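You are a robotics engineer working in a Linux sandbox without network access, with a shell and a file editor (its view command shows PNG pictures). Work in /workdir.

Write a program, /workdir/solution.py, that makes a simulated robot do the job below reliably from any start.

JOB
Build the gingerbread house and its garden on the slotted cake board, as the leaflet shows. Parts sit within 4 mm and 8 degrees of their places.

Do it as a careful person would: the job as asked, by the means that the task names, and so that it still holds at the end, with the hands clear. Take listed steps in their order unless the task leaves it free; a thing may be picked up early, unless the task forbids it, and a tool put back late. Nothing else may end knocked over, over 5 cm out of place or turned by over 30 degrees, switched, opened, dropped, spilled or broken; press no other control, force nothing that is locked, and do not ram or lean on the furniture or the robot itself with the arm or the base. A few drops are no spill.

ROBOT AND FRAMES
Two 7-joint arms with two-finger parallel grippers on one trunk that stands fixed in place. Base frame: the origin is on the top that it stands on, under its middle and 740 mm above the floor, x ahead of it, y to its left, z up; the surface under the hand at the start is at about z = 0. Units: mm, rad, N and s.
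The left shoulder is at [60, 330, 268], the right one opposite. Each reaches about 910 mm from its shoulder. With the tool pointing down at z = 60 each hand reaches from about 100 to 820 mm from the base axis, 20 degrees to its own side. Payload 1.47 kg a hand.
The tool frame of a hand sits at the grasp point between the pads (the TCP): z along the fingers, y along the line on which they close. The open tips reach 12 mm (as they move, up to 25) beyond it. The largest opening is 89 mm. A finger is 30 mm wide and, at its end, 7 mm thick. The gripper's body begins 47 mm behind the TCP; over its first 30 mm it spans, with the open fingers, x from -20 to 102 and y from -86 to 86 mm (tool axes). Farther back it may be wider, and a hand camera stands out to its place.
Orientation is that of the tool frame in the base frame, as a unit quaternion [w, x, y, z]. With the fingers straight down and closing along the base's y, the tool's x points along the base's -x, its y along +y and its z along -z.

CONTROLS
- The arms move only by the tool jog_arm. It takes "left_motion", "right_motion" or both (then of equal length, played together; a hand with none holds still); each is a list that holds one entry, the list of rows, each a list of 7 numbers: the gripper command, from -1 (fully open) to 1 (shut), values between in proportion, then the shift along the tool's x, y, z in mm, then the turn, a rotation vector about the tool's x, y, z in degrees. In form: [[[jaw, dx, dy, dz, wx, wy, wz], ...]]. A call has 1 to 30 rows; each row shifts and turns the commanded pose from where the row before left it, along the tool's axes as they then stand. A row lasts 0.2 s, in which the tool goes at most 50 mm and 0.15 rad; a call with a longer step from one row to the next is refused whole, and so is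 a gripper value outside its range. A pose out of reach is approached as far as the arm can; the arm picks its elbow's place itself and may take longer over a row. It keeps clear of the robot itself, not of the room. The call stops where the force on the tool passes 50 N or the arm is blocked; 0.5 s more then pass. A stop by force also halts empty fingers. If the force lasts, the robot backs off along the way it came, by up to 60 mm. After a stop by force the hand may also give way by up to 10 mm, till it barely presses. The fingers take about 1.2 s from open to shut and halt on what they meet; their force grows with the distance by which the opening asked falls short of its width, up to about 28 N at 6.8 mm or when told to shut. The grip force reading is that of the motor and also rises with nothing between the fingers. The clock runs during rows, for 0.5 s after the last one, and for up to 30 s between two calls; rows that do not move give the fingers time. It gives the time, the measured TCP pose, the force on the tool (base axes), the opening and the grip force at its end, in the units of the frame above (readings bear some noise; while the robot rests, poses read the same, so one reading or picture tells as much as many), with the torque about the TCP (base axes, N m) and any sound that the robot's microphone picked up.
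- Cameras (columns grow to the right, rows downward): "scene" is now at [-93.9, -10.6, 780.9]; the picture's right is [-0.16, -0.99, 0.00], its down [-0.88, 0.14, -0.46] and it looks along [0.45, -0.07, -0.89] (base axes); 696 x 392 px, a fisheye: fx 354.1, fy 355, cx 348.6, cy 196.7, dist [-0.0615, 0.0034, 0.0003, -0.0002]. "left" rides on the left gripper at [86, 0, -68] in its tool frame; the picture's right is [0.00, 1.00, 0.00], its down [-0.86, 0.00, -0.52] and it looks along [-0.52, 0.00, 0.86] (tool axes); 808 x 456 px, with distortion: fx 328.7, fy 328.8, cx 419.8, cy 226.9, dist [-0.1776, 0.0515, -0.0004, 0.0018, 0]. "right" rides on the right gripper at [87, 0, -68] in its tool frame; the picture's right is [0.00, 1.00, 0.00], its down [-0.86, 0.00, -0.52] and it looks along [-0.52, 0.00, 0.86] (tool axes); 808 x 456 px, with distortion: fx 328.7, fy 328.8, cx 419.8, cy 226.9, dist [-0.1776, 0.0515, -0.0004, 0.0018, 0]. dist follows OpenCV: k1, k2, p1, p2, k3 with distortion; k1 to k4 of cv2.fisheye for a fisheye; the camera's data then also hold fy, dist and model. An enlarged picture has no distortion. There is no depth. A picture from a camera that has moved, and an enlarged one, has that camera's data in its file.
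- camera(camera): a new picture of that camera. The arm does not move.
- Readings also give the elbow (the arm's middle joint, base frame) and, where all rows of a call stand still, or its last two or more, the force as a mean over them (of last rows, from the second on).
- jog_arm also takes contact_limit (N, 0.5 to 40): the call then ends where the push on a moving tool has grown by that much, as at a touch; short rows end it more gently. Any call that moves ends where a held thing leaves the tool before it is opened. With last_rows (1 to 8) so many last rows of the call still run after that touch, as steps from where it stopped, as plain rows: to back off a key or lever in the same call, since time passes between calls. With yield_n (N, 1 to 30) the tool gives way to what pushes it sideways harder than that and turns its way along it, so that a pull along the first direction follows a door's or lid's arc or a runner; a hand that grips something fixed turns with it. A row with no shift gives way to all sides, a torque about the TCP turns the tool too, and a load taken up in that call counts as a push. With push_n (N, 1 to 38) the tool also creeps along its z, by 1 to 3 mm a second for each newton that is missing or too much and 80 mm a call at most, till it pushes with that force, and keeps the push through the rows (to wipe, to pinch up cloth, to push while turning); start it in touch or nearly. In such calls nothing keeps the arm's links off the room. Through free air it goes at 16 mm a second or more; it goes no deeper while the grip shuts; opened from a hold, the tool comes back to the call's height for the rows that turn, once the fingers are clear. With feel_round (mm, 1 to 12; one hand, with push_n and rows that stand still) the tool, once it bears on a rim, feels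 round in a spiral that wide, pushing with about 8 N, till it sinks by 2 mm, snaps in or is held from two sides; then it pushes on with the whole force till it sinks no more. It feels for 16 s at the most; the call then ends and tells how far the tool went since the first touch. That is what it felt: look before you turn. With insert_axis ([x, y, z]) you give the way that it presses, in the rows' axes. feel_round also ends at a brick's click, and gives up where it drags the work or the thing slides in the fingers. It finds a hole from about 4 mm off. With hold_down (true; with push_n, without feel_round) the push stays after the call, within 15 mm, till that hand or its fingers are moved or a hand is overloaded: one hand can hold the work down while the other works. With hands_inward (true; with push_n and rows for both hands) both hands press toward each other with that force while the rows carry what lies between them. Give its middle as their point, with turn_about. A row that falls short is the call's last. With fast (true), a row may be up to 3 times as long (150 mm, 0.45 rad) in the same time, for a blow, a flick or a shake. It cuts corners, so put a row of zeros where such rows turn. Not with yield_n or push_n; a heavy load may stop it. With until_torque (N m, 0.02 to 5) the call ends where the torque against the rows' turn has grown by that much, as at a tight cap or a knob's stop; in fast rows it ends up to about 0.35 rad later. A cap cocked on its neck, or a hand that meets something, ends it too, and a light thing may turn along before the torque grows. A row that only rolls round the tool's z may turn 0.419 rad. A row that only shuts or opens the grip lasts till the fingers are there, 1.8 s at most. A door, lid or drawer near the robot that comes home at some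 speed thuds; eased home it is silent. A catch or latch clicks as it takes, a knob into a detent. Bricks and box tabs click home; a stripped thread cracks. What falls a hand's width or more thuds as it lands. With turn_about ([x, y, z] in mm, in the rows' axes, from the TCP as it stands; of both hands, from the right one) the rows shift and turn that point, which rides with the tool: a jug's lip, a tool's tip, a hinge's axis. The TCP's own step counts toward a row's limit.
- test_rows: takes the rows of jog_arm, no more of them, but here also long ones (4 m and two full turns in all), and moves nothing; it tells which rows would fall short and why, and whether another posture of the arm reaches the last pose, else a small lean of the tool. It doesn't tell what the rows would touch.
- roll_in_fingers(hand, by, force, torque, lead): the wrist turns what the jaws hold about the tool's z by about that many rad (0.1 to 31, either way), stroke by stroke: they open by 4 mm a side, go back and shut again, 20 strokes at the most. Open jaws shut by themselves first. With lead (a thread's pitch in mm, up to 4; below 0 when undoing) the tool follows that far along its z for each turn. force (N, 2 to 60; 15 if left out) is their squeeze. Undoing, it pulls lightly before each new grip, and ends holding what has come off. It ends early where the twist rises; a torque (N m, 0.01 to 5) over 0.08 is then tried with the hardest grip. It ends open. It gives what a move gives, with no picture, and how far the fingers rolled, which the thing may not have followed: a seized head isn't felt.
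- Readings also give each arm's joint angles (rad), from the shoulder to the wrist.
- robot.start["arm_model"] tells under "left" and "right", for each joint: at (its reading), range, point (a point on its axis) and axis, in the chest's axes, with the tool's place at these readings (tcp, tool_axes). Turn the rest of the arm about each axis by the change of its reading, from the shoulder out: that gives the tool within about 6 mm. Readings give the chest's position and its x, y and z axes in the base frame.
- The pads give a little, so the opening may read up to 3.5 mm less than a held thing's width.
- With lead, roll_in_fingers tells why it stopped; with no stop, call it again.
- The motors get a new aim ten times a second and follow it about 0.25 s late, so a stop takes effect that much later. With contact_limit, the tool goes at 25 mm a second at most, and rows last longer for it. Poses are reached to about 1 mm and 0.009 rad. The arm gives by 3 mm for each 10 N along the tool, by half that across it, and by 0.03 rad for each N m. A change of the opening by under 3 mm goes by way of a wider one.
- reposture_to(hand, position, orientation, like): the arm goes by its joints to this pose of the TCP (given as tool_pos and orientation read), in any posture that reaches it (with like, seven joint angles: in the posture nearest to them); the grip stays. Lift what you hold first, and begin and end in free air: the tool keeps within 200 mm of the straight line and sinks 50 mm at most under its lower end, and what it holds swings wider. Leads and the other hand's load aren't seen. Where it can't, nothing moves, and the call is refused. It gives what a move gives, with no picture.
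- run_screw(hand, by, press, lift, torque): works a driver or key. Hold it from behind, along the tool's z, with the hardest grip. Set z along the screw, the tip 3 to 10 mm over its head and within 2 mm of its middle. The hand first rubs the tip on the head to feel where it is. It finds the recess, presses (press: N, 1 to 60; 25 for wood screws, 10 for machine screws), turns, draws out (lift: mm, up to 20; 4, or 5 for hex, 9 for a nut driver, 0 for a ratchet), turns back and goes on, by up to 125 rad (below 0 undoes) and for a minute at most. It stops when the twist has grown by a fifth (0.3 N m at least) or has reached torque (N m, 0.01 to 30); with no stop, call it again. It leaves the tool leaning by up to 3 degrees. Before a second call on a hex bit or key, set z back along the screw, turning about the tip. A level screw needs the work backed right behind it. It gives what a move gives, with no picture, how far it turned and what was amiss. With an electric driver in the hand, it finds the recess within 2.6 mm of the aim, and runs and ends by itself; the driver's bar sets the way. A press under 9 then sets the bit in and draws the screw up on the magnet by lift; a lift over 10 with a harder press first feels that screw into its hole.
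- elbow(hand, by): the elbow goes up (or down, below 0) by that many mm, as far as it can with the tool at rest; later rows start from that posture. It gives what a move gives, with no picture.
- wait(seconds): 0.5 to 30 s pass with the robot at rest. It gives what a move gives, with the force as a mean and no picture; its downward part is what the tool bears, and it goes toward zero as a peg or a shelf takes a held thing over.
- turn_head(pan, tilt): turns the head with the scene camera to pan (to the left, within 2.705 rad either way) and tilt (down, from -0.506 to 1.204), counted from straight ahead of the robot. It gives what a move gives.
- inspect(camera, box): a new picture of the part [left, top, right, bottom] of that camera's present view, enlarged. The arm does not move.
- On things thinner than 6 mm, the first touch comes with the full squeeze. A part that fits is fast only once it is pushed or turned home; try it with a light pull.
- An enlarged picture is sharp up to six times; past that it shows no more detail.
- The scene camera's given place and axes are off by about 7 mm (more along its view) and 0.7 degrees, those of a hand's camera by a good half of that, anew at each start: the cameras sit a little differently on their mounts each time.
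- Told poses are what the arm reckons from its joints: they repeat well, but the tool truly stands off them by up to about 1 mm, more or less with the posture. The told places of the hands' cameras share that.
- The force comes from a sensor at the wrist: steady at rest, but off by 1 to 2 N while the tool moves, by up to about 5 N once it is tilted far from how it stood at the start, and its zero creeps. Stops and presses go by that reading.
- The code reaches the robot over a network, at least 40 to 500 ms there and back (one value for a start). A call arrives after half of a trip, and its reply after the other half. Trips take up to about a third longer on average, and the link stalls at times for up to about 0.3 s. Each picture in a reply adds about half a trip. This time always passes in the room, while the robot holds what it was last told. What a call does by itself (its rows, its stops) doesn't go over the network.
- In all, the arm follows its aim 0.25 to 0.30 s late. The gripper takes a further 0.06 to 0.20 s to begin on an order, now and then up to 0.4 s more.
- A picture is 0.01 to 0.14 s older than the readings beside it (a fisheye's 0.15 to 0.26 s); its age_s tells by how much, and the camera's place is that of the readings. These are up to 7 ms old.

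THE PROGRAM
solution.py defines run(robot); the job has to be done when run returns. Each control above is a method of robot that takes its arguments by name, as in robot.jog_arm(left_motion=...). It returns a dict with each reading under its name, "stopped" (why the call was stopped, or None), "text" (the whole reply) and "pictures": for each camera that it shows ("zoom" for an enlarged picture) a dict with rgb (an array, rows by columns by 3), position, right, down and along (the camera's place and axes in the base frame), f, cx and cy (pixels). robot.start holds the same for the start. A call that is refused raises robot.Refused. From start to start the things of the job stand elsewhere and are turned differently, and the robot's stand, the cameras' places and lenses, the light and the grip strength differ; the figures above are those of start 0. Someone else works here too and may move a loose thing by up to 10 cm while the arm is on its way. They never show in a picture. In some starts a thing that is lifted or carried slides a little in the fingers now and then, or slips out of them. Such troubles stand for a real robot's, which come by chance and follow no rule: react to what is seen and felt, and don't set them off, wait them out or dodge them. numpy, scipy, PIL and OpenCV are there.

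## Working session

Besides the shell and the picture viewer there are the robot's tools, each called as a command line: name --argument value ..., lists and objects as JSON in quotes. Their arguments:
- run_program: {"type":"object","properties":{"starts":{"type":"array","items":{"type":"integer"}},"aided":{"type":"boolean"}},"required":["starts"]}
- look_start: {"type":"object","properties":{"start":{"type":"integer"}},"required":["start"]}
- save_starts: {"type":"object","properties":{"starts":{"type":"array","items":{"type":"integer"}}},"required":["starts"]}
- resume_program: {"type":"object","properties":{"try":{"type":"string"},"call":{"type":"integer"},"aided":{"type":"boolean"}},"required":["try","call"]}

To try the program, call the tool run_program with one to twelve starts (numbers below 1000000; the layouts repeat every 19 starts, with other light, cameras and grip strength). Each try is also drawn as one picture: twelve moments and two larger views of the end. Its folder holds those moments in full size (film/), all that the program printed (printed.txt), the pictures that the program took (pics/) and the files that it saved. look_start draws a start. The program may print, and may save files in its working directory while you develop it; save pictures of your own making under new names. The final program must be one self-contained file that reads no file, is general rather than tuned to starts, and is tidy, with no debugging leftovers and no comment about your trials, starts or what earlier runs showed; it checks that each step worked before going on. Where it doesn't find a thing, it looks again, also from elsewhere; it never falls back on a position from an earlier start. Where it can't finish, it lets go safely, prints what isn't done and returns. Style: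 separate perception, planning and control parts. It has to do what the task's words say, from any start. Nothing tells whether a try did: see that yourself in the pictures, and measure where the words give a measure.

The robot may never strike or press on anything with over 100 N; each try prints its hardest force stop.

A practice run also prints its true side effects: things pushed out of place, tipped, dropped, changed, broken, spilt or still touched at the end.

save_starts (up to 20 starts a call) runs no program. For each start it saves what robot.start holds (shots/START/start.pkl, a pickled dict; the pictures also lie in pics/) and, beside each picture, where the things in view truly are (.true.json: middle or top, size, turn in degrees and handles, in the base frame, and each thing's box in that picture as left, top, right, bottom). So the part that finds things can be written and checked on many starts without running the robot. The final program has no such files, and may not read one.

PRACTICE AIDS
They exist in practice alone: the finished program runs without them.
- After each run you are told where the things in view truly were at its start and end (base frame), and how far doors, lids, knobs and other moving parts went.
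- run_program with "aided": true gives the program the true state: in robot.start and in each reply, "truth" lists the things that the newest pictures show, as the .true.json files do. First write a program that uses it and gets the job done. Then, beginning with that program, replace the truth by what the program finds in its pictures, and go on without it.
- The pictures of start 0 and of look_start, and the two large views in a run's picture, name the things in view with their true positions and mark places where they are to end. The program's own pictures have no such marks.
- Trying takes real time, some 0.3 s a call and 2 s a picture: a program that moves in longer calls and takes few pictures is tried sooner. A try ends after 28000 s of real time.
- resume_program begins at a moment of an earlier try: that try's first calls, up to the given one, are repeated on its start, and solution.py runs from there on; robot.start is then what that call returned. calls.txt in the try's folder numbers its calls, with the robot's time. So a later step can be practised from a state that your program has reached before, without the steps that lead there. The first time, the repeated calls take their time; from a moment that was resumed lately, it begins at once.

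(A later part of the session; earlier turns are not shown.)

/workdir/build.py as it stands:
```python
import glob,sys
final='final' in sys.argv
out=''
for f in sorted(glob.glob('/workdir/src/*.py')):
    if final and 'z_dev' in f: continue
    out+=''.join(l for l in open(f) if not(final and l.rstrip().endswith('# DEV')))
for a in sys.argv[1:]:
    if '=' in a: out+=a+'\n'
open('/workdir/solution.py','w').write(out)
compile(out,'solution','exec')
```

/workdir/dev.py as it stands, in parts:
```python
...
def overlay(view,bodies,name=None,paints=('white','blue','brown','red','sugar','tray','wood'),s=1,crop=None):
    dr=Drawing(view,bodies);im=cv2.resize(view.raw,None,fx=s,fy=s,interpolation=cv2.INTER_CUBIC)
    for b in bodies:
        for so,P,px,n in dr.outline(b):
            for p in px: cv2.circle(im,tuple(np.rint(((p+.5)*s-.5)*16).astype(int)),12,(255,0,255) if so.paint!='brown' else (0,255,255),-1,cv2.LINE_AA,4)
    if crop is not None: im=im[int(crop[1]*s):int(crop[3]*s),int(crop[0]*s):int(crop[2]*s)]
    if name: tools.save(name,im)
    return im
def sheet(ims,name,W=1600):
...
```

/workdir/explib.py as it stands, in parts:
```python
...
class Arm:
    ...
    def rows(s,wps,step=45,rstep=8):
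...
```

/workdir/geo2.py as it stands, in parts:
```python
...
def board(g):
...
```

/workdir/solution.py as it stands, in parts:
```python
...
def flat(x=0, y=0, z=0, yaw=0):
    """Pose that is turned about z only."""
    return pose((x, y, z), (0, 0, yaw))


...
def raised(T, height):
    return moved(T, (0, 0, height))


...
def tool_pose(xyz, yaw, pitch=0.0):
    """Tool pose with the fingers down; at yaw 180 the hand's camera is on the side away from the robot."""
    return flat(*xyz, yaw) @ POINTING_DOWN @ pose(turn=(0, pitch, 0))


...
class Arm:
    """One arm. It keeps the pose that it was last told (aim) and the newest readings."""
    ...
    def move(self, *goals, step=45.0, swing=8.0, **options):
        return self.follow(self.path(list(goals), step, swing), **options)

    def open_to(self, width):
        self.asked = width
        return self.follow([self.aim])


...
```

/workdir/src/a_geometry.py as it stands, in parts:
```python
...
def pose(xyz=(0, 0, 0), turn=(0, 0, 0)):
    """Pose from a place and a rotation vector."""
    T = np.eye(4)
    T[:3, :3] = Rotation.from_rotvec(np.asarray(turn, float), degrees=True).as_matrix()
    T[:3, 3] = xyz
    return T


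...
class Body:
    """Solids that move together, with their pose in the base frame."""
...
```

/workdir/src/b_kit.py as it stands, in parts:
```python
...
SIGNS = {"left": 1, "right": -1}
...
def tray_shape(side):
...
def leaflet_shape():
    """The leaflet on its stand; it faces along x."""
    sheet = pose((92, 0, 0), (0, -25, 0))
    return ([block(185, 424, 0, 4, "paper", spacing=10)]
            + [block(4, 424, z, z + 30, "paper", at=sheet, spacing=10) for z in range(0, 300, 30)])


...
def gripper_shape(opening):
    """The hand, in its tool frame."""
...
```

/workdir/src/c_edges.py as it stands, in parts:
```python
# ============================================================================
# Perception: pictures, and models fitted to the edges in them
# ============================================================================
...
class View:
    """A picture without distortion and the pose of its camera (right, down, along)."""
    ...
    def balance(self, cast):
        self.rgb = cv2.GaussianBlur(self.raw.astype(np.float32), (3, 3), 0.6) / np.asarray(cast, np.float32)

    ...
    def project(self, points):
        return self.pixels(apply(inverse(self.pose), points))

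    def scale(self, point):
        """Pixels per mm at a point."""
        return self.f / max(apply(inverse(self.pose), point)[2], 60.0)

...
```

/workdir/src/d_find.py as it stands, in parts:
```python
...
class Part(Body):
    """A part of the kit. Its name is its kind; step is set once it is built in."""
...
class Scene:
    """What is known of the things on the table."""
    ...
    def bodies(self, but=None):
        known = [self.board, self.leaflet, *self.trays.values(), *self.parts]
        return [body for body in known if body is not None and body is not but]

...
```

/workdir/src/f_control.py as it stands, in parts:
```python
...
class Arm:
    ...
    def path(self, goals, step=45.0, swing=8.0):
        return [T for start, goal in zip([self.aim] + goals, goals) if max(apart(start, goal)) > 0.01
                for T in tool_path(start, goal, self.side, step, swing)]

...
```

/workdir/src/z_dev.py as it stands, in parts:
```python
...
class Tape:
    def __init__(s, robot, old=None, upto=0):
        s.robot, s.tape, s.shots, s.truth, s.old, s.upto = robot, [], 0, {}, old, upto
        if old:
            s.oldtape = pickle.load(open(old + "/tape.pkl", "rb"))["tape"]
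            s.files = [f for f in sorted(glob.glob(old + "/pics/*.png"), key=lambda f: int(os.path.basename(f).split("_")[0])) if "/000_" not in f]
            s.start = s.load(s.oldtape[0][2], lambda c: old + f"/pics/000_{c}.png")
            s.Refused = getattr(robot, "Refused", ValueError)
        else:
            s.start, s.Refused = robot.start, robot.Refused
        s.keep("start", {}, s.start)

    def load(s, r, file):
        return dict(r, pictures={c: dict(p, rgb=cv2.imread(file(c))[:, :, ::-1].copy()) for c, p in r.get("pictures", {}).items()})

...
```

```bash
cd /workdir; cut -c1-230 runs/010_start0/log.txt | grep -v afresh
```

```text
travel left [540.9  275.   328.05] 180.00 miss 0.48 0.10 stretch 427.12 elbow [44.0, 347.9, 565.0] None
travel right [ 540.9  -165.    328.05] -180.00 miss 0.53 0.16 stretch 450.42 elbow [70.0, -327.1, 566.0] None
travel right [ 491.   -141.67  251.77] -270.00 miss 1.20 0.18 stretch 432.68 elbow [90.0, -320.0, 564.0] None
travel left [504.43  15.79 157.  ] 95.00 miss 0.32 0.29 stretch 478.65 elbow [168.9, 250.1, 533.0] None
travel left [491.   251.67 251.77] 270.00 miss 0.95 0.49 stretch 418.86 elbow [71.9, 340.0, 565.0] None
travel right [504.43  94.21 157.  ] -95.00 miss 0.76 0.18 stretch 544.86 elbow [217.1, -219.0, 495.1] None
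board [495.81  48.51] 3.41 [np.float64(0.76), np.float64(0.93), np.float64(0.85), np.float64(0.93), np.float64(0.87), np.float64(0.79), np.float64(0.97), np.float64(0.93), np.float64(0.98)]
mounts [ 5.64 -6.98  3.61 -0.24 -0.04 -0.65] [ 0.7   2.44 -3.63  0.03 -0.29  0.07] [-3.96 -3.23  1.36 -0.58 -0.52  0.56] [0.96 1.   1.05] [0.97 1.   1.05] [1.   1.   1.01]
leaflet [215. 106.] -1.50
tray left [509.94 355.21] -0.07 0.71 [np.float64(0.48), np.float64(0.61), np.float64(0.96), np.float64(0.98), np.float64(0.74), np.float64(0.71), np.float64(0.69), np.float64(0.65), np.float64(0.8), np.float64(0.81)]
tray right [ 509.41 -235.5 ] -0.02 0.82 [np.float64(0.41), np.float64(0.97), np.float64(0.72), np.float64(1.0), np.float64(1.0), np.float64(0.91), np.float64(0.95)]
gumdrop red gumdrop [673. 498.] 0.90 2.00
gumdrop green gumdrop [553. 255.] 1.36 3.00
gumdrop yellow gumdrop [553. 489.] 0.73 2.00
gumdrop purple gumdrop [691. 342.] 1.24 3.00
===== window gable 33.50
plan right grip [-0.   0.  92.2  0.  -0.   0. ] open 25 cost 2.43
travel left [399.48 239.44 301.77] 270.00 miss 1.13 0.37 stretch 378.41 elbow [-22.0, 374.1, 550.9] None
travel right [ 389.41 -235.46  168.  ] -90.02 miss 1.07 0.37 stretch 304.54 elbow [6.0, -338.0, 560.8] None
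pre#1 [-0.51 -1.06 -0.02 -0.55 -0.06 -0.07] agree [(0.94, 187)] truth-est [ 1.2 -0.1 -0.5] yaw 0.1 tilt 0
down None [-0.33 -1.04  1.12] [ 0.1 -0.1  0. ]
grip 6.30 22.10 [ 0.6 -0.1 -0.1]
travel right [399.53  41.82 133.32] -86.59 miss 0.78 0.11 stretch 442.03 elbow [154.0, -259.0, 541.1] None
board fits [0.87 0.83 0.97] drift [ 0.26 -0.26 -0.57  0.01  0.05  0.06] w 5.90
held#2 [ 0.2   0.57 -1.76  0.46 -0.12  0.02] agree [(0.43, 99), (1.0, 241), (0.79, 68)] truth-est [0.5 0.  0.9] yaw -0.4 tilt 0
lower None [ 0.09 -0.49  1.18] [-0.1 -0.1 -0.4] w 5.90
placed#3 [ 0.36 -0.6  -0.13 -0.27 -0.08 -0.04] agree [(0.97, 198), (0.97, 214), (0.88, 86)] truth-est [ 0.9 -0.5 -0.1] yaw -0.4 tilt 0
===== door gable 59.10
plan right grip [-0.   0.  92.2  0.  -0.   0. ] open 25 cost 2.16
travel left [492.31 244.97 301.77] 270.00 miss 0.73 0.34 stretch 448.35 elbow [69.1, 342.0, 565.1] None
travel right [ 434.41 -235.48  168.  ] -90.02 miss 1.36 0.19 stretch 343.23 elbow [51.8, -328.0, 565.8] None
pre#4 [-0.73 -1.26 -0.01 -0.35 -0.04 -0.12] agree [(0.9, 186)] truth-est [ 1.5 -0.3 -0.5] yaw 0.1 tilt 0
down None [-0.72 -0.42  1.31] [ 0.  -0.1  0.1]
grip 6.60 6.60 [0.6 0.  0. ]
travel right [492.34  47.81 133.9 ] -86.59 miss 2.02 0.08 stretch 510.79 elbow [207.0, -239.0, 510.0] None
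board fits [0.85 0.94 0.89] drift [ 0.53 -0.41 -0.53  0.05  0.02  0.06] w 6.60
held#5 [ 0.13  0.38 -0.47  0.31 -0.03 -0.13] agree [(0.98, 98), (0.94, 308), (0.89, 71)] truth-est [ 0.9 -0.  -0.3] yaw -0.3 tilt 0
lower None [-0.01 -0.39  1.15] [ 0.4  0.7 -0.6] w 6.60
placed#6 [ 0.43 -0.42  0.44 -0.25 -0.1  -0.15] agree [(0.99, 192), (0.91, 293), (0.94, 90)] truth-est [ 0.9  0.  -0.7] yaw -0.3 tilt 0
===== side wall 82.20
plan right grip [-0.   0.  56.2  0.  -0.   0. ] open 25 cost 1.91
travel left [448.96 190.8  301.77] 270.00 miss 0.90 0.38 stretch 418.65 elbow [34.0, 350.9, 563.9] None
travel right [ 479.43 -179.49  123.7 ] -90.02 miss 1.32 0.29 stretch 383.62 elbow [128.1, -309.1, 557.1] None
pre#7 [-0.18 -1.25 -0.07 -0.31 -0.02 -0.33] agree [(0.85, 172)] truth-est [ 0.7  0.3 -0.3] yaw 0.3 tilt 0
down None [-0.78 -0.81  0.97] [ 0.  -0.1  0.1]
grip 6.60 5.00 [ 0.1 -0.1  0. ]
travel right [448.08  -6.3  154.96] -154.59 miss 1.23 0.18 stretch 449.77 elbow [154.1, -273.1, 544.8] None
board fits [0.91 0.93 0.92] drift [ 0.24 -0.24 -0.38  0.08 -0.02 -0.03] w 6.60
held#8 [ 1.29 -0.32 -0.31  0.48 -0.7  -0.52] agree [(0.95, 102), (0.89, 73), (0.78, 152)] truth-est [0.9 0.  0.1] yaw 0.9 tilt 0
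board fits [0.86 0.94 0.94] drift [-0.37 -0.51 -0.38 -0.03 -0.04  0.02] w 6.60
held#9 [ 0.35  0.63 -0.06 -0.13  0.63  0.22] agree [(0.91, 46), (0.71, 28), (0.94, 90)] truth-est [ 1.1 -0.  -0.2] yaw 0.3 tilt 0
lower None [-0.84 -0.97  1.85] [0.1 0.1 0.1] w 6.60
placed#10 [-0.    0.18  0.22 -0.15 -0.09 -0.07] agree [(1.0, 76), (1.0, 46), (1.0, 54)] truth-est [-0.   0.1 -0.3] yaw -0.3 tilt 0
===== side wall 111.50
plan right grip [-0.   0.  56.2  0.  -0.   0. ] open 25 cost 1.88
travel left [442.83 293.61 301.77] 270.00 miss 0.82 0.24 stretch 411.25 elbow [15.0, 366.1, 560.0] None
travel right [ 479.39 -291.49  123.7 ] -90.02 miss 2.15 0.18 stretch 360.11 elbow [109.1, -325.1, 561.9] None
pre#11 [-0.69 -2.2  -0.14 -0.3  -0.04  0.13] agree [(0.86, 175)] truth-est [ 0.7 -0.2 -0.3] yaw -0.1 tilt 0
down None [-1.08 -0.85  2.24] [ 0.1 -0.1  0.1]
grip 6.30 23.90 [ 0.2 -0.2  0. ]
travel right [442.11  96.6  156.54] -154.59 miss 1.65 0.26 stretch 514.87 elbow [190.1, -228.0, 514.9] None
board fits [0.91 0.92 0.91] drift [-0.03 -0.38 -0.36  0.03 -0.1  -0.02] w 6.30
held#12 [ 0.6  -0.29  0.1   0.67 -0.38 -0.34] agree [(0.76, 86), (0.9, 62), (0.88, 82)] truth-est [ 0.8 -0.5 -0. ] yaw 0.8 tilt 0
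board fits [0.87 0.95 0.97] drift [-0.28 -0.65 -0.35 -0.01 -0.05  0.02] w 6.30
held#13 [ 1.32  1.21 -1.56 -0.25  0.76  0.66] agree [(0.79, 43), (0.74, 27), (1.0, 76)] truth-est [ 2.1 -0.3  0.7] yaw 0.0 tilt 1
lower None [ 0.   -0.8   2.54] [ 0.1  0.1 -0.3] w 6.30
board fits [0.86 0.94 0.97] drift [-0.23 -0.35 -0.06 -0.01 -0.03  0.02] w 6.30
held#14 [ 0.51  0.52 -0.65 -0.01 -0.02 -0.16] agree [(0.97, 30), (0.72, 25), (1.0, 77)] truth-est [2.1 0.2 0.4] yaw -0.5 tilt 0
lower None [-0.8  -0.93  2.35] [-0.2 -0.1 -0.3] w 6.30
board fits [0.81 0.93 0.96] drift [-0.16 -0.74 -0.15 -0.02 -0.03  0.03] w 6.30
held#15 [-0.38  0.69  0.17 -0.   -0.07 -0.04] agree [(0.97, 29), (0.82, 28), (0.97, 78)] truth-est [ 2.1 -0.   0.7] yaw -0.4 tilt 0
lower None [-0.61 -1.07  1.88] [-0.3  0.2 -0.2] w 6.30
placed#16 [-0.16  0.08 -0.18 -0.13  0.02 -0.16] agree [(0.95, 79), (1.0, 46), (0.96, 49)] truth-est [1.  0.2 0.1] yaw -0.3 tilt 0
===== heart 153.40
plan left grip [-0.   0.  47.2  0.  -0.   0. ] open 25 cost 2.67
travel right [ 542.89 -215.48  301.77] -270.00 miss 2.08 0.19 stretch 491.15 elbow [119.1, -322.0, 560.1] None
travel left [525.   405.19 108.5 ] 89.93 miss 1.49 0.43 stretch 404.61 elbow [167.8, 302.9, 543.8] None
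pre#17 [-1.08 -0.41 -0.03 -0.12 -0.03  0.8 ] agree [(0.92, 72)] truth-est [-0.4  0.9  0.2] yaw -0.7 tilt 0
down None [-1.01 -0.38 -0.67] [ 0.1 -0.3  0.2]
grip 6.30 23.10 [-0.1 -0.2  0.2]
travel left [542.93 -19.34  85.23] 93.41 miss 1.67 0.22 stretch 523.98 elbow [193.9, 166.0, 477.9] None
board fits [0.88 0.95 0.85] drift [-0.44  0.78 -0.25 -0.03 -0.06 -0.04] w 6.30
held#18 [ 0.52 -0.67 -0.52 -0.16 -0.09  0.01] agree [(1.0, 20), (0.98, 41), (0.47, 19)] truth-est [-0.2 -0.3 -0.2] yaw 0.4 tilt 0
lower None [ 0.27 -0.59  0.89] [0.6 2.4 0.1] w 6.30
placed#19 [-0.54  0.46  0.09  0.36  0.82 -0.07] agree [(0.9, 39), (0.96, 72), (0.95, 39)] truth-est [0.4 0.1 0.4] yaw -0.3 tilt 0
===== door 182.30
plan left grip [-2.11  0.   52.11  0.   -5.    0.  ] open 25 cost 4.81
travel right [ 520.27 -121.66  301.77] -270.00 miss 2.35 0.34 stretch 487.58 elbow [115.1, -310.9, 560.0] None
travel left [524.88 303.08 111.11] 89.93 miss 1.38 0.39 stretch 401.55 elbow [153.0, 283.9, 547.0] None
pre#20 [-0.99  0.84  0.    0.42  0.02 -0.41] agree [(0.91, 47)] truth-est [ 0.8  0.8 -0.2] yaw 0.5 tilt 0
down None [-1.21 -0.8   0.49] [0.1 0.  0.3]
HEARD heard: crash call 131
grip 5.60 20.80 [ 0.1 -0.2  0.1]
TROUBLE door the fingers closed on nothing
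===== roof panel 196.70
plan right grip [ 6.37  0.   36.63  0.   15.    0.  ] open 38 cost 3.93
travel left [443.94 402.31 429.06] 270.00 miss 1.56 0.58 stretch 522.13 elbow [42.0, 374.8, 562.0] None
travel right [ 574.06 -179.52   87.43] -180.02 miss 2.45 0.27 stretch 402.88 elbow [186.0, -291.0, 534.8] None
pre#22 [ 1.59 -0.41 -0.46  0.02 -0.01 -0.05] agree [(0.98, 177)] truth-est [0.2 0.1 0.7] yaw 0.1 tilt 0
down None [ 0.02 -0.61  2.43] [-0.1 -1.7 -0.6]
grip 19.20 4.70 [-0.1 -1.7 -0.7]
travel right [435.9  102.96 143.78] -171.10 miss 2.84 0.19 stretch 592.68 elbow [187.0, -119.1, 435.1] None
board fits [0.94 0.54 0.97] drift [-0.8  -1.28 -0.56  0.11 -0.02 -0.08] w 19.20
held#23 [-0.23 -1.06 -1.7   1.61 -0.25 -0.13] agree [(0.88, 127), (0.5, 108), (0.36, 81)] truth-est [ 1.1 -0.9  0.9] yaw -0.0 tilt 40
lower None [ 0.76 -1.04  2.72] [ 2.5 -1.3 -1. ] w 19.20
board fits [0.93 0.53 0.98] drift [-0.95 -1.22 -0.78  0.11 -0.03 -0.08] w 19.20
held#24 [-1.11  1.31  0.03  0.67  0.21 -0.2 ] agree [(0.9, 127), (0.53, 99), (0.38, 82)] truth-est [ 0.9 -0.3  0.9] yaw -0.4 tilt 38
lower None [ 0.55 -1.58  2.32] [ 2.3 -1.4 -1.2] w 19.20
board fits [0.93 0.54 0.97] drift [-0.75 -1.12 -0.69  0.1  -0.03 -0.08] w 19.20
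held#25 [-1.14  1.39  0.41  0.15  0.28 -0.05] agree [(0.89, 123), (0.52, 98), (0.38, 84)] truth-est [ 0.6 -0.8  1.5] yaw -0.5 tilt 38
lower None [ 0.87 -1.34  2.42] [ 2.4 -1.4 -0.9] w 19.20
TROUBLE roof panel it does not go into its seat
cpu 14.05 calls 164 shots 75
```

```bash
cd /workdir && cat > /tmp/a.py <<'E'
import sys;sys.path.insert(0,'/workdir')
from dev import *
for run,show in(('010_start0',1),('010_start8',0),('010_start16',0)):
    tp=pickle.load(open(f'runs/{run}/tape.pkl','rb'))['tape']
    def tool(r,s):
        w,x,y,z=r[s+'_orientation'];return pose(r[s+'_tool_pos'],Rotation.from_quat([x,y,z,w]).as_rotvec(degrees=True))
    aim={s:tool(tp[0][2],s) for s in SIGNS};o='';g='';t0=0
    for i,(n,kw,r) in enumerate(tp):
        if n=='jog_arm':
            s='left' if 'left_motion' in kw else 'right';rows=kw[s+'_motion'][0]
            for row in rows: aim[s]=aim[s]@pose(row[1:4],row[4:])
            if r['stopped']: aim[s]=tool(r,s)
            if s=='right': o+=f"{i}:{len(rows)}{np.round(tool(r,s)[:3,3]-aim[s][:3,3],1)} "
            a=(1-rows[0][0])/2*88.9
            if a<20 and i<135: g+=f"{i}:{len(rows)}r a{a:.1f} w{r[s+'_width']} F{r[s+'_grip_force']} dt{r['time']-t0:.1f}| "
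        t0=r.get('time',t0)
    if show: print(o)
    print(g)
E
python3 /tmp/a.py; cat runs/009_start*/printed.txt | grep -v centre | cut -c1-60 | head -14
```

```text
6:25[ 0.2 -0.2  0.4] 11:14[0.2 0.4 1.1] 16:25[-0.2 -0.4 -0.6] 20:9[-0.1 -0.9  0.5] 22:1[ 0.6 -0.6  0.4] 23:9[-0.3 -1.   1.1] 24:1[-0.1 -1.   0.8] 25:3[-0.1 -0.5  1.3] 26:9[0.1 0.1 0.8] 30:15[ 0.1 -0.5  1.2] 31:1[ 0.2 -0.5  1. ] 32:6[-0.5 -0.7  1.4] 37:8[-0.1 -0.9  1. ] 39:1[-0.  -0.2  1. ] 40:9[-0.7 -0.4  1.3] 41:1[-0.6 -0.4  1.4] 42:3[-0.9 -0.4  0.7] 43:10[-0.8 -0.7  1.7] 47:15[-0.  -0.4  1.2] 48:1[-0.  -0.9  1.6] 49:6[-0.7 -0.3  0.8] 54:8[-0.3 -0.9  0.9] 56:1[ 0.2 -0.5  0.6] 57:8[-0.8 -0.8  1. ] 58:1[-0.8 -0.9  0.8] 59:3[-0.6 -1.   1.5] 60:13[-0.8 -0.6  0.7] 64:1[-0.6 -0.9  1.6] 65:14[-0.9 -0.9  1.4] 66:8[-0.8 -0.8  2.5] 70:13[-0.8 -1.   1.8] 71:1[-0.8 -1.1  1.7] 72:5[-0.8 -0.9  1.8] 77:12[-0.4  0.3  2.1] 79:1[-0.4 -0.4  2. ] 80:8[-1.1 -0.8  2.2] 81:1[-0.9 -0.8  2.3] 82:3[-1.   0.1  2.2] 83:13[-0.7 -0.3  1.5] 87:1[-0.4 -0.1  2. ] 88:14[ 0.3 -0.4  2.6] 89:8[ 0.1 -0.9  2.1] 93:13[ 0.  -0.8  2.5] 94:3[-0.3 -0.9  2.5] 98:7[-0.8 -0.9  2.4] 99:3[-0.2 -0.9  2.3] 103:8[-0.6 -1.1  1.9] 104:1[-0.5 -1.4  1.7] 105:5[-0.5 -0.5  2.4] 109:16[-0.4 -0.9  1.8] 126:3[ 0.  -0.7  2.2] 136:2[ 0.3 -0.7  3. ] 138:19[-0.2 -0.6  2.4] 140:1[ 0.  -0.9  2.7] 141:4[ 0.  -0.6  2.4] 142:1[-0.1 -0.7  2.3] 143:3[ 0.1 -1.3  2.7] 144:13[ 0.2 -0.3  2.8] 148:12[ 0.8 -1.   2.7] 149:3[ 0.8 -1.2  3.1] 153:10[ 0.6 -1.6  2.3] 154:3[ 0.8 -1.7  2. ] 158:10[ 0.9 -1.3  2.4] 159:3[ 1.  -1.4  2.3] 
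24:1r a4.6 w6.3 F22.1 dt1.2| 25:3r a4.6 w5.9 F22.4 dt1.5| 26:9r a4.6 w5.9 F22.5 dt2.6| 30:15r a4.6 w5.9 F22.6 dt4.8| 31:1r a16.0 w16.1 F0.1 dt1.3| 32:6r a16.0 w16.1 F0.1 dt1.8| 41:1r a4.6 w6.6 F6.6 dt1.3| 42:3r a4.6 w6.6 F6.6 dt1.3| 43:10r a4.6 w6.6 F6.8 dt3.4| 47:15r a4.6 w6.6 F6.5 dt4.8| 48:1r a16.0 w16.4 F0.1 dt1.2| 49:6r a16.0 w16.4 F0.2 dt2.7| 58:1r a4.7 w6.6 F5.0 dt1.3| 59:3r a4.7 w6.6 F5.2 dt1.3| 60:13r a4.7 w6.6 F5.6 dt4.0| 64:1r a4.7 w6.6 F5.1 dt2.0| 65:14r a4.7 w6.6 F4.7 dt3.5| 66:8r a4.7 w6.6 F5.0 dt2.2| 70:13r a4.7 w6.6 F5.0 dt4.3| 71:1r a16.0 w16.4 F0.1 dt1.1| 72:5r a16.0 w16.4 F0.0 dt1.9| 81:1r a4.7 w6.3 F23.9 dt1.9| 82:3r a4.7 w6.3 F23.3 dt1.3| 83:13r a4.7 w6.3 F23.3 dt3.4| 87:1r a4.7 w6.3 F24.0 dt2.2| 88:14r a4.7 w6.3 F24.0 dt3.5| 89:8r a4.7 w6.3 F23.7 dt2.3| 93:13r a4.7 w6.3 F23.9 dt4.4| 94:3r a4.7 w6.3 F23.8 dt1.3| 98:7r a4.7 w6.3 F23.2 dt3.3| 99:3r a4.7 w6.3 F23.7 dt2.0| 103:8r a4.7 w6.3 F23.6 dt3.4| 104:1r a16.0 w16.1 F0.0 dt1.3| 105:5r a16.0 w16.1 F0.0 dt1.8| 114:1r a4.9 w6.3 F23.1 dt1.7| 115:3r a4.9 w6.3 F23.2 dt1.3| 116:14r a4.9 w6.3 F22.9 dt4.2| 120:14r a4.9 w6.3 F23.2 dt4.6| 121:1r a16.0 w16.1 F0.0 dt1.0| 122:4r a16.0 w16.1 F0.1 dt1.5| 131:1r a5.2 w5.6 F20.8 dt1.5| 
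24:1r a4.6 w6.0 F23.5 dt1.9| 25:3r a4.6 w6.0 F24.3 dt1.4| 26:9r a4.6 w6.0 F23.3 dt2.4| 30:15r a4.6 w6.0 F23.2 dt4.8| 31:1r a16.0 w16.0 F0.0 dt1.3| 32:6r a16.0 w16.0 F0.1 dt1.9| 41:1r a4.6 w6.8 F6.3 dt1.5| 42:3r a4.6 w6.8 F6.6 dt1.3| 43:10r a4.6 w6.8 F6.6 dt2.9| 47:15r a4.6 w6.8 F6.1 dt4.7| 48:1r a16.0 w16.3 F0.2 dt1.1| 49:6r a16.0 w16.3 F0.1 dt1.9| 58:1r a4.7 w6.8 F5.1 dt1.3| 59:3r a4.7 w6.8 F4.7 dt1.3| 60:13r a4.7 w6.8 F4.9 dt3.4| 64:1r a4.7 w6.8 F5.1 dt1.9| 65:14r a4.7 w6.8 F5.4 dt3.5| 66:8r a4.7 w6.8 F5.3 dt2.3| 70:13r a4.7 w6.8 F4.0 dt4.2| 71:1r a16.0 w16.3 F0.0 dt1.3| 72:5r a16.0 w16.3 F0.0 dt1.7| 81:1r a4.7 w6.0 F23.2 dt1.2| 82:3r a4.7 w5.6 F22.7 dt1.3| 83:14r a4.7 w6.0 F22.5 dt3.7| 87:1r a4.7 w5.6 F22.6 dt1.9| 88:14r a4.7 w5.6 F22.9 dt3.5| 89:8r a4.7 w5.6 F22.8 dt2.3| 93:15r a4.7 w5.6 F22.8 dt2.5| 94:3r a4.7 w5.6 F22.5 dt1.3| 98:17r a4.7 w5.6 F23.0 dt2.3| 99:3r a4.7 w5.6 F23.0 dt1.3| 103:18r a4.7 w5.6 F22.9 dt2.4| 104:3r a4.7 w5.6 F22.8 dt1.3| 
24:1r a4.6 w6.7 F6.1 dt1.3| 25:3r a4.6 w6.7 F6.9 dt1.3| 26:10r a4.6 w6.7 F6.0 dt2.6| 30:14r a4.6 w6.7 F6.6 dt4.7| 31:3r a4.6 w6.7 F6.7 dt1.2| 35:13r a4.6 w6.7 F6.3 dt4.0| 36:3r a4.6 w6.7 F6.5 dt1.3| 40:12r a4.6 w6.7 F6.8 dt4.1| 41:1r a16.0 w16.3 F0.0 dt1.2| 42:6r a16.0 w16.3 F0.0 dt1.9| 51:1r a4.6 w6.7 F4.5 dt1.2| 52:3r a4.6 w6.7 F3.9 dt1.3| 53:10r a4.6 w6.7 F4.0 dt2.8| 57:15r a4.6 w6.7 F3.5 dt4.7| 58:1r a16.0 w15.7 F0.0 dt1.0| 59:6r a16.0 w15.7 F0.1 dt2.0| 68:1r a4.7 w6.7 F3.4 dt1.2| 69:3r a4.7 w6.7 F3.5 dt1.3| 70:13r a4.7 w6.7 F2.8 dt3.2| 74:1r a4.7 w6.7 F3.0 dt1.9| 75:14r a4.7 w6.7 F3.4 dt3.4| 76:8r a4.7 w6.7 F3.1 dt2.3| 80:13r a4.7 w6.7 F3.3 dt4.3| 81:1r a16.0 w15.7 F0.0 dt1.0| 82:5r a16.0 w15.7 F0.2 dt1.7| 91:1r a4.7 w6.4 F18.7 dt1.2| 92:4r a4.7 w6.4 F19.8 dt1.5| 93:13r a4.7 w6.4 F18.7 dt3.3| 97:1r a4.7 w6.4 F18.7 dt1.9|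 98:14r a4.7 w6.4 F18.6 dt3.4| 99:8r a4.7 w6.4 F19.4 dt2.3| 103:13r a4.7 w6.4 F19.4 dt3.9| 104:3r a4.7 w6.4 F18.7 dt1.3| 108:13r a4.7 w6.4 F19.0 dt2.8| 109:3r a4.7 w6.4 F19.1 dt1.2| 113:14r a4.7 w6.4 F19.5 dt2.3| 114:3r a4.7 w6.4 F19.1 dt1.2| 
5.5 6.6 3.7 [ 0.3 -0.1  0.2] 5.1 []
4.5 6.6 8.1 [ 0.1 -0.1  0.2] 7.6 []
3.5 8.8 16.4 [0.2 0.  0.1] 10.7 ['heard: crash']
2.5 1.8 0.0 [ 0.3 -0.1  0.1] 13.6 []
1.5 0.0 22.8 [ 0.  -0.1  0. ] 16.1 []
0.5 0.0 22.7 [0.  0.2 0.2] 18.6 []
0 0.0 22.6 [0.1 0.1 0.4] 21.3 []
5.5 6.6 4.1 [ 0.4  0.1 -0.1] 5.0 []
4.5 6.6 7.9 [ 0.1  0.  -0.4] 7.5 []
3.5 7.3 9.5 [ 0.2  0.1 -0.5] 9.9 []
2.5 6.3 24.3 [ 0.6  0.2 -0.5] 12.9 ['heard: crash']
1.5 0.0 23.0 [ 0.4  0.  -0.2] 15.3 []
0.5 0.0 22.5 [ 0.5 -0.2 -0.2] 17.8 []
0 0.0 23.2 [ 0.3 -0.4 -0.3] 20.3 []
```

```bash
cd /workdir && grep -A16 "===== side wall" runs/010_start16/log.txt | tail -17 | grep -v "^travel left\|^plan" | cut -c1-200; echo; grep -A12 "===== side wall" runs/010_start8/log.txt | tail -8 | cut -c1-200; python3 - <<'E'
import pickle
tp=pickle.load(open('runs/010_start12/tape.pkl','rb'))['tape']
for n,k,r in tp: print(n,r.get('left_tool_pos'),r.get('left_elbow'),r.get('left_joint angles'))
for s in range(19):
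    d=pickle.load(open(f'shots/{s}/start.pkl','rb'));print(s,[round(x) for x in d['left_elbow']],[round(x) for x in d['right_elbow']],end='; ')
E
```

```text
===== side wall 117.70
travel right [ 477.77 -328.06  123.7 ] -88.99 miss 2.29 0.38 stretch 356.87 elbow [104.0, -330.9, 562.0] None
pre#13 [-0.2  -0.46 -0.15 -0.23 -0.02  0.06] agree [(0.84, 200)] truth-est [-0.4 -0.1 -0.3] yaw -0.1 tilt 0
down None [-0.93  1.45  1.64] [ 0.   0.6 -0.2]
grip 6.40 18.70 [ 0.5  0.1 -0.3]
travel right [460.6   64.62 155.55] -153.27 miss 2.64 0.16 stretch 504.60 elbow [186.0, -234.9, 519.9] None
board fits [0.88 0.94 0.95] drift [-0.73 -0.04 -0.85 -0.   -0.15  0.02] w 6.40
held#14 [ 0.17  0.11 -1.17  0.36  0.45  0.24] agree [(0.88, 69), (0.98, 52), (0.83, 87)] truth-est [ 0.4 -0.6 -0.3] yaw 0.1 tilt 0
board fits [0.84 0.96 0.96] drift [-1.03  0.3  -0.26 -0.02 -0.05  0.04] w 6.40
held#15 [ 0.41  0.01 -0.22  0.09  0.19 -0.03] agree [(1.0, 36), (0.97, 30), (0.95, 58)] truth-est [ 2.1 -0.2  0.6] yaw 0.1 tilt 0
lower stopped in row 12 (right hand): the force on the tool changed by as much as was asked; the commanded pose now lies on the row's line, as far along as the tool got [-0.99  0.84  8.5 ] [-0.2 -1.  
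board fits [0.85 0.97 0.97] drift [-1.04  0.26 -0.34 -0.03 -0.05  0.03] w 6.40
held#16 [ 0.5  -0.15 -0.96  0.1   0.27  0.2 ] agree [(0.97, 34), (0.97, 32), (0.93, 57)] truth-est [3.2 0.2 0.3] yaw -0.0 tilt 0
lower stopped in row 6 (right hand): the force on the tool changed by as much as was asked; the commanded pose now lies on the row's line, as far along as the tool got [-0.9   1.11 12.01] [-0.9 -0.1 -
board fits [0.81 0.92 0.98] drift [-1.07  0.26 -0.24 -0.05 -0.05  0.05] w 6.40

down None [-0.82  0.28  2.18] [-0.2  0.1 -0.3]
grip 6.00 23.20 [ 0.1  0.1 -0.2]
travel right [485.73 -38.19 156.18] -157.86 miss 2.33 0.17 stretch 460.42 elbow [149.1, -254.0, 541.9] None
board fits [0.86 0.91 0.92] drift [-0.31 -0.23 -0.52  0.04 -0.12  0.01] w 6.00
held#12 [-1.36  0.46 -0.31  1.24 -0.57 -0.18] agree [(0.45, 84), (0.74, 53), (0.84, 83)] truth-est [-0.6 -0.4 -0.3] yaw -0.1 tilt 0
board fits [0.83 0.92 0.96] drift [-0.61 -0.14  0.   -0.   -0.08  0.02] w 5.60
held#13 [ 6.38  0.2  -0.47 -0.15  0.29  0.01] agree [(0.84, 56), (0.73, 15), (0.59, 133)] truth-est [ 5.7 -0.5  0.7] yaw -0.3 tilt 1
lower stopped in row 5 (right hand): the force on the tool changed by as much as was asked; the commanded pose now lies on the row's line, as far along as the tool got [-3.33  1.18 19.29] [-2.2 -0.3  
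start [367.4, 744.9, 247.2] [131.2, 394.9, 550.1] [-0.483, 0.161, -0.483, 1.812, 0.08, 1.189, 2.149]
turn_head [367.2, 745.0, 247.2] [131.2, 394.9, 550.1] [-0.483, 0.161, -0.483, 1.812, 0.08, 1.189, 2.149]
camera None None None
jog_arm [459.0, 553.5, 340.2] [300.1, 203.1, 391.0] [0.644, 1.246, -2.206, 1.864, 1.234, 2.016, 3.065]
0 [22, 447, 539] [77, -331, 565]; 1 [65, 341, 565] [25, -424, 548]; 2 [14, 384, 557] [90, -412, 552]; 3 [87, 467, 531] [47, -358, 564]; 4 [41, 407, 555] [82, -447, 541]; 5 [43, 361, 564] [88, -429, 547]; 6 [55, 350, 565] [44, -410, 554]; 7 [30, 430, 547] [39, -395, 558]; 8 [46, 396, 558] [90, -414, 552]; 9 [22, 378, 559] [123, -433, 540]; 10 [67, 339, 565] [68, -479, 526]; 11 [68, 433, 547] [42, -401, 557]; 12 [131, 395, 550] [91, -310, 563]; 13 [34, 369, 562] [31, -414, 552]; 14 [79, 321, 565] [78, -457, 537]; 15 [20, 449, 538] [46, -360, 564]; 16 [27, 437, 544] [38, -399, 557]; 17 [48, 342, 565] [62, -485, 522]; 18 [44, 401, 557] [63, -482, 524]; 
```

```bash
cd /workdir && cat >> dev.py <<'E'
def load_snap(run,k):
    run='runs/'+run if not run.startswith('runs/') else run
    d=pickle.load(open(run+'/tape.pkl','rb'));s=d['snaps'][k]
    files=[f for f in sorted(glob.glob(run+"/pics/*.png"),key=lambda f:int(os.path.basename(f).split("_")[0])) if "/000_" not in f]
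    pics=[p for n,kw,r in d['tape'][1:] for p in r['pictures'].values()]
    sc=Scene();sc.board.pose=s['board'];sc.leaflet=Body(leaflet_shape(),s['leaflet']);sc.trays={k:Body(tray_shape(k),T) for k,T in s['trays'].items()}
    sc.parts=[Part(n,T) for n,T in s['parts']];vs=[]
    for w in s['views']:
        v=View(dict(pics[w['number']-1],rgb=cv2.imread(files[w['number']-1])[:,:,::-1]),w['camera']);v.pose=w['pose'];v.balance(s['casts'][v.camera])
        v.hands=[Body(gripper_shape(o),T) for o,T in w['hands']];vs.append(v)
    return sc,vs,s['tag']
def show(items,name='s',size=400,span=150):
    ims=[]
    for run,k,*rest in items:
        sc,vs,tag=load_snap(run,k);kind=tag.split(' ',1)[-1];c=[p for p in sc.parts if p.name==kind]
        for v in vs:
            if c:
                tools_=[v.pose@h.pose for h in v.hands];p=min(c,key=lambda p:min(np.linalg.norm(p.middle-T[:3,3]) for T in tools_))
                u=v.project(p.middle);r=min(span/2*v.scale(p.middle),230);s=size/2/r
                im=overlay(v,sc.bodies(),s=s);im=np.pad(im,((size,size),(size,size),(0,0)));x,y=np.clip((u*s).astype(int)+size//2,0,np.array(im.shape[1::-1])-size);im=im[y:y+size,x:x+size].copy()
            else: im=overlay(v,sc.bodies(),s=800/v.size[0])
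            cv2.putText(im,f'{run[4:]} {k} {v.camera}',(4,16),0,.5,(255,255,0),1);ims.append(im)
    sheet(ims,name,1610 if not c else 3*size+5)
E
python3 -c "
from dev import *
show([('010_start8',13),('010_start16',15),('010_start0',23)],size=450,span=190)"
```

```text
(no output)
```

View /workdir/v/s.png

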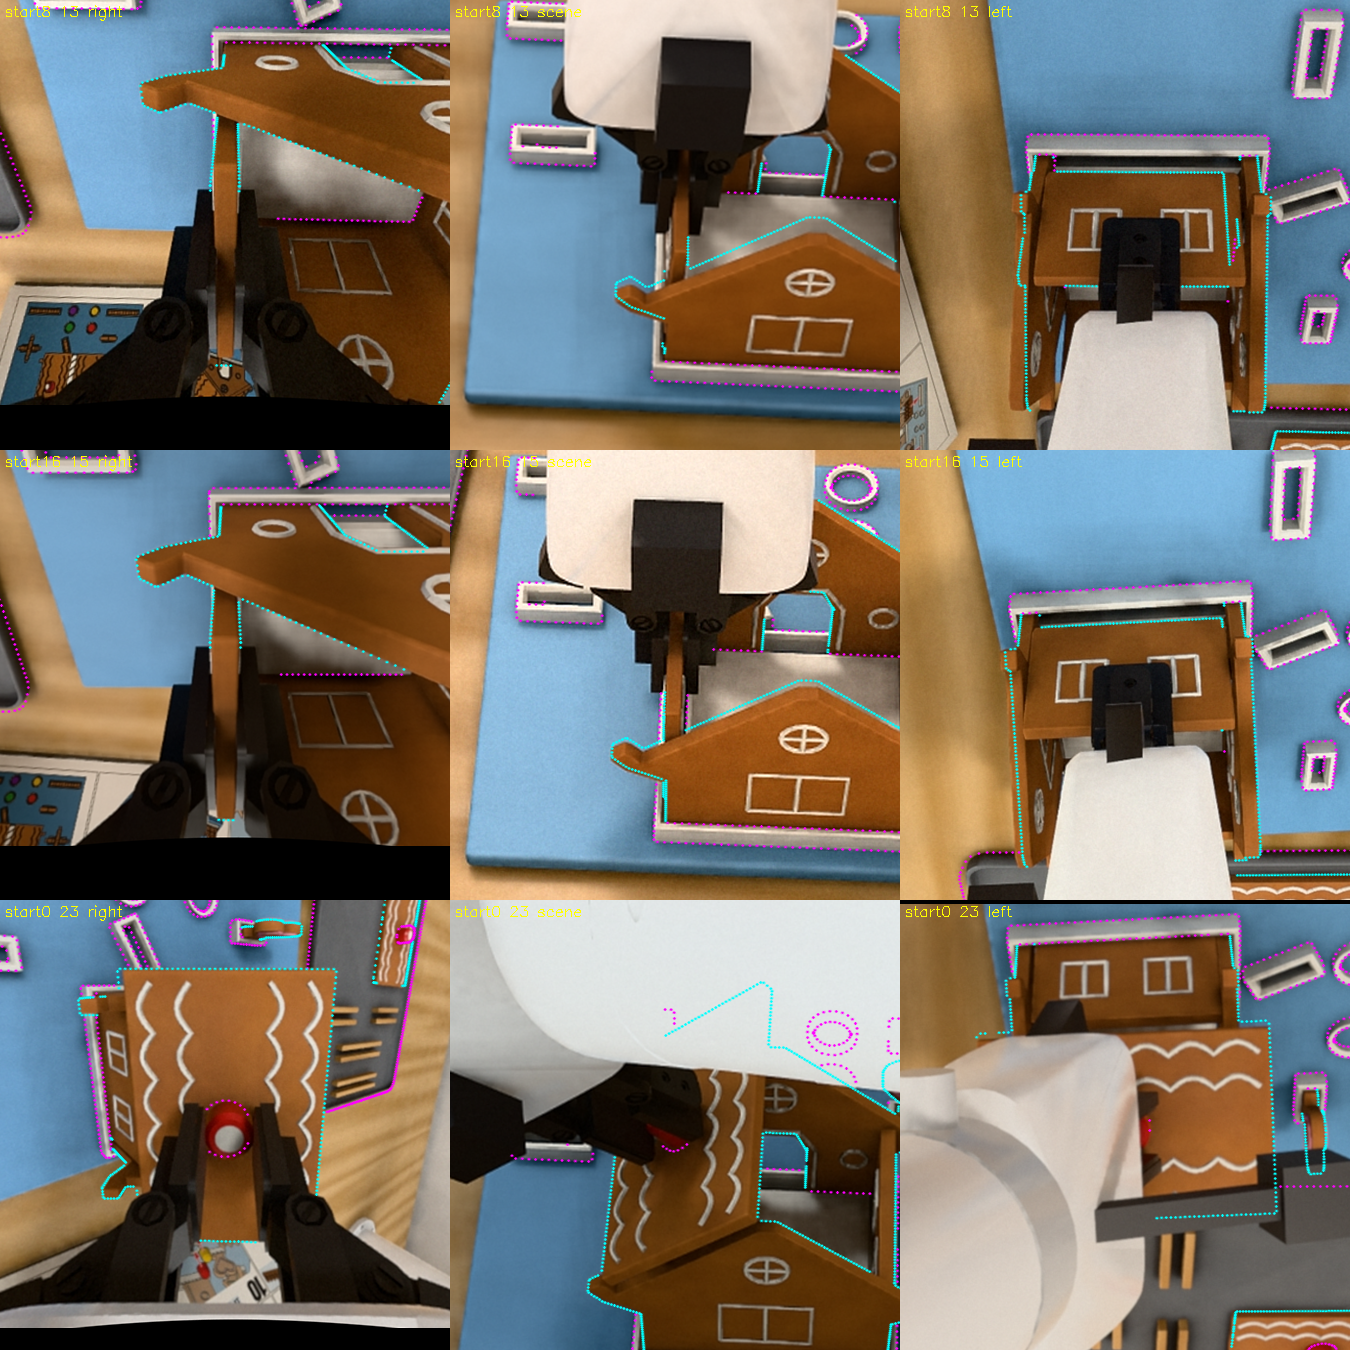

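```bash
cd /workdir && python3 build.py && cat >> solution.py <<'E'
def run(robot):
    rd=dict(robot.start);R=Arm(robot,'right',rd)
    t=min((t for t in robot.start['truth'] if 'side wall' in t['name']),key=lambda t:t['centre'][1])
    P=flat(*t['centre'][:2],4.3,t['yaw']-180)@tool_pose((0,0,56),0)
    R.asked=25;R.move(raised(P,200),raised(P,40));R.aim=pose(R.tool[:3,3]-R.aim[:3,3])@R.aim;R.move(P,step=10)
    def ramp_(ws):
        rows=[[1-2*w/88.9,0,0,0.05*(-1)**k,0,0,0] for k,w in enumerate(ws)];rd.update(robot.jog_arm(right_motion=[rows]));R.asked=ws[-1]
    S={'25>4.7':[4.7],'9.5>4.7':[9.5,4.7],'25>5.4':[5.4],'9.5>5.4':[9.5,5.4],'25>6.1':[6.1],'ramp':[12,[11,10,9,8,7.5,7,6.5,6,5.5,5,4.7,4.7]]}
    out={k:[] for k in S}
    for off in (0,1.2,-1.2,0.5):
        R.move(P@flat(y=off))
        for k,ws in S.items():
            for w in ws: ramp_(w) if isinstance(w,list) else R.open_to(w)
            out[k].append(f"{R.opening}/{rd['right_grip_force']:.0f}"+('!' if 'heard' in rd['text'] else ''));R.open_to(25)
    for k in out: print(k,*out[k])
E
```

```text
(no output)
```

run_program --starts '[0,8]' --aided true

```text
start 0: the program ran to its end; ended at 96 s after 65 calls; force stops 0; side effects: none; picture: runs/011_start0/film.png
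truly, at the start (base frame, mm): slotted cake board middle [496.0, 48.0, 12.0], turned 93.0 degrees; gingerbread door gable middle [435.0, -235.0, 56.0], turned 90.0 degrees; gingerbread window gable middle [390.0, -235.0, 56.0], turned 90.0 degrees; gingerbread side wall middle [480.0, -291.0, 34.0], turned 90.0 degrees; gingerbread roof panel middle [581.0, -291.0, 15.0], turned 90.0 degrees; gingerbread tree foot middle [435.0, 305.0, 35.0], turned 90.0 degrees; gingerbread tree top middle [390.0, 305.0, 43.0], turned 90.0 degrees; gingerbread fence middle [480.0, 301.0, 23.0], turned 90.0 degrees; gingerbread side wall middle [480.0, -179.0, 34.0], turned 90.0 degrees; gingerbread roof panel middle [581.0, -179.0, 15.0], turned 90.0 degrees; gingerbread tree foot middle [435.0, 405.0, 35.0], turned 90.0 degrees; gingerbread tree top middle [390.0, 405.0, 43.0], turned 90.0 degrees; gingerbread fence middle [480.0, 409.0, 23.0], turned 90.0 degrees; gingerbread door middle [525.0, 305.0, 28.0], turned 90.0 degrees; gingerbread heart middle [525.0, 405.0, 27.0], turned 90.0 degrees; peppermint stick middle [573.0, 355.0, 17.0], turned 0.0 degrees
truly, at the end (base frame, mm): slotted cake board middle [496.0, 48.0, 12.0], turned 93.0 degrees; gingerbread door gable middle [435.0, -235.0, 56.0], turned 90.0 degrees; gingerbread window gable middle [390.0, -235.0, 56.0], turned 90.0 degrees; gingerbread side wall middle [480.0, -291.0, 34.0], turned 90.0 degrees; gingerbread roof panel middle [581.0, -291.0, 15.0], turned 90.0 degrees; gingerbread tree foot middle [435.0, 305.0, 35.0], turned 90.0 degrees; gingerbread tree top middle [390.0, 305.0, 43.0], turned 90.0 degrees; gingerbread fence middle [480.0, 301.0, 23.0], turned 90.0 degrees; gingerbread side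 wall middle [480.0, -179.0, 34.0], turned 90.0 degrees; gingerbread roof panel middle [581.0, -179.0, 15.0], turned 90.0 degrees; gingerbread tree foot middle [435.0, 405.0, 35.0], turned 90.0 degrees; gingerbread tree top middle [390.0, 405.0, 43.0], turned 90.0 degrees; gingerbread fence middle [480.0, 409.0, 23.0], turned 90.0 degrees; gingerbread door middle [525.0, 305.0, 28.0], turned 90.0 degrees; gingerbread heart middle [525.0, 405.0, 27.0], turned 90.0 degrees; peppermint stick middle [573.0, 355.0, 17.0], turned 0.0 degrees
25>4.7 6.3/23 6.6/6 6.6/6 6.6/6
9.5>4.7 6.6/6 6.3/23 6.6/5 6.6/5
25>5.4 6.6/5 6.3/23 6.6/5 6.6/4
9.5>5.4 6.3/22 6.3/23 6.3/23 6.6/3
25>6.1 6.6/2 6.6/2 6.6/2 7.3/0
ramp 6.3/23 6.3/23 6.3/23 6.6/4

start 8: the program ran to its end; ended at 98 s after 65 calls; force stops 0; side effects: none; picture: runs/011_start8/film.png
truly, at the start (base frame, mm): slotted cake board middle [535.0, -90.0, 12.0], turned 90.0 degrees; gingerbread door gable middle [481.0, -386.0, 56.0], turned 88.0 degrees; gingerbread window gable middle [436.0, -385.0, 56.0], turned 88.0 degrees; gingerbread side wall middle [524.0, -444.0, 34.0], turned 88.0 degrees; gingerbread roof panel middle [625.0, -447.0, 15.0], turned 88.0 degrees; gingerbread tree foot middle [485.0, 155.0, 35.0], turned 90.0 degrees; gingerbread tree top middle [440.0, 155.0, 43.0], turned 90.0 degrees; gingerbread fence middle [530.0, 151.0, 23.0], turned 90.0 degrees; gingerbread side wall middle [528.0, -332.0, 34.0], turned 88.0 degrees; gingerbread roof panel middle [628.0, -335.0, 15.0], turned 88.0 degrees; gingerbread tree foot middle [485.0, 255.0, 35.0], turned 90.0 degrees; gingerbread tree top middle [440.0, 255.0, 43.0], turned 90.0 degrees; gingerbread fence middle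 [530.0, 259.0, 23.0], turned 90.0 degrees; gingerbread door middle [575.0, 155.0, 28.0], turned 90.0 degrees; gingerbread heart middle [575.0, 255.0, 27.0], turned 90.0 degrees; peppermint stick middle [623.0, 205.0, 17.0], turned 0.0 degrees
truly, at the end (base frame, mm): slotted cake board middle [535.0, -90.0, 12.0], turned 90.0 degrees; gingerbread door gable middle [481.0, -386.0, 56.0], turned 88.0 degrees; gingerbread window gable middle [436.0, -385.0, 56.0], turned 88.0 degrees; gingerbread side wall middle [525.0, -444.0, 34.0], turned 88.0 degrees; gingerbread roof panel middle [625.0, -447.0, 15.0], turned 88.0 degrees; gingerbread tree foot middle [485.0, 155.0, 35.0], turned 90.0 degrees; gingerbread tree top middle [440.0, 155.0, 43.0], turned 90.0 degrees; gingerbread fence middle [530.0, 151.0, 23.0], turned 90.0 degrees; gingerbread side wall middle [528.0, -332.0, 34.0], turned 88.0 degrees; gingerbread roof panel middle [629.0, -335.0, 15.0], turned 88.0 degrees; gingerbread tree foot middle [485.0, 255.0, 35.0], turned 90.0 degrees; gingerbread tree top middle [440.0, 255.0, 43.0], turned 90.0 degrees; gingerbread fence middle [530.0, 259.0, 23.0], turned 90.0 degrees; gingerbread door middle [575.0, 155.0, 28.0], turned 90.0 degrees; gingerbread heart middle [575.0, 255.0, 27.0], turned 90.0 degrees; peppermint stick middle [623.0, 205.0, 17.0], turned 0.0 degrees
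25>4.7 6.8/4 5.6/5 5.6/5 5.6/5
9.5>4.7 6.0/23 5.6/5 5.6/5 5.6/5
25>5.4 6.5/1 6.0/0 6.0/0 6.0/0
9.5>5.4 6.5/2 6.0/0 5.6/3 6.0/1
25>6.1 6.5/0 6.5/0 6.0/0 6.0/0
ramp 5.6/26 5.3/27 5.6/4 5.6/3
```

```bash
cd /workdir && python3 build.py && cat >> solution.py <<'E'
def run(robot):
    rd=dict(robot.start);R=Arm(robot,'left',rd)
    def goto(name,h):
        t=min((t for t in robot.start['truth'] if t['name'].endswith(name)),key=lambda t:t['centre'][1])
        P=flat(*t['centre'][:2],4.3,t['yaw'])@tool_pose((0,0,h+24),0)
        R.asked=25;R.move(raised(R.aim,60),raised(P,150),raised(P,40));R.aim=pose(R.tool[:3,3]-R.aim[:3,3])@R.aim;R.move(P,step=10);return P
    st=lambda:f"{R.opening}/{rd['left_grip_force']:.1f}"+('!' if 'heard' in rd['text'] else '')
    P=goto('heart',23)
    out={k:[] for k in (6.1,5.9,5.7,5.4,5.0)}
    for rep in range(7):
        for w in out:
            R.open_to(w);out[w].append(st());R.open_to(16+rep)
    for k in out: print(k,*out[k])
    for yaw in (5,9):
        o=[]
        for rep in range(6):
            R.move(P@flat(yaw=yaw));R.open_to(5.0);a=st();R.move(P,swing=2);o.append(a+'>'+st());R.open_to(20)
        print('yaw',yaw,*o)
E
```

```text
(no output)
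```

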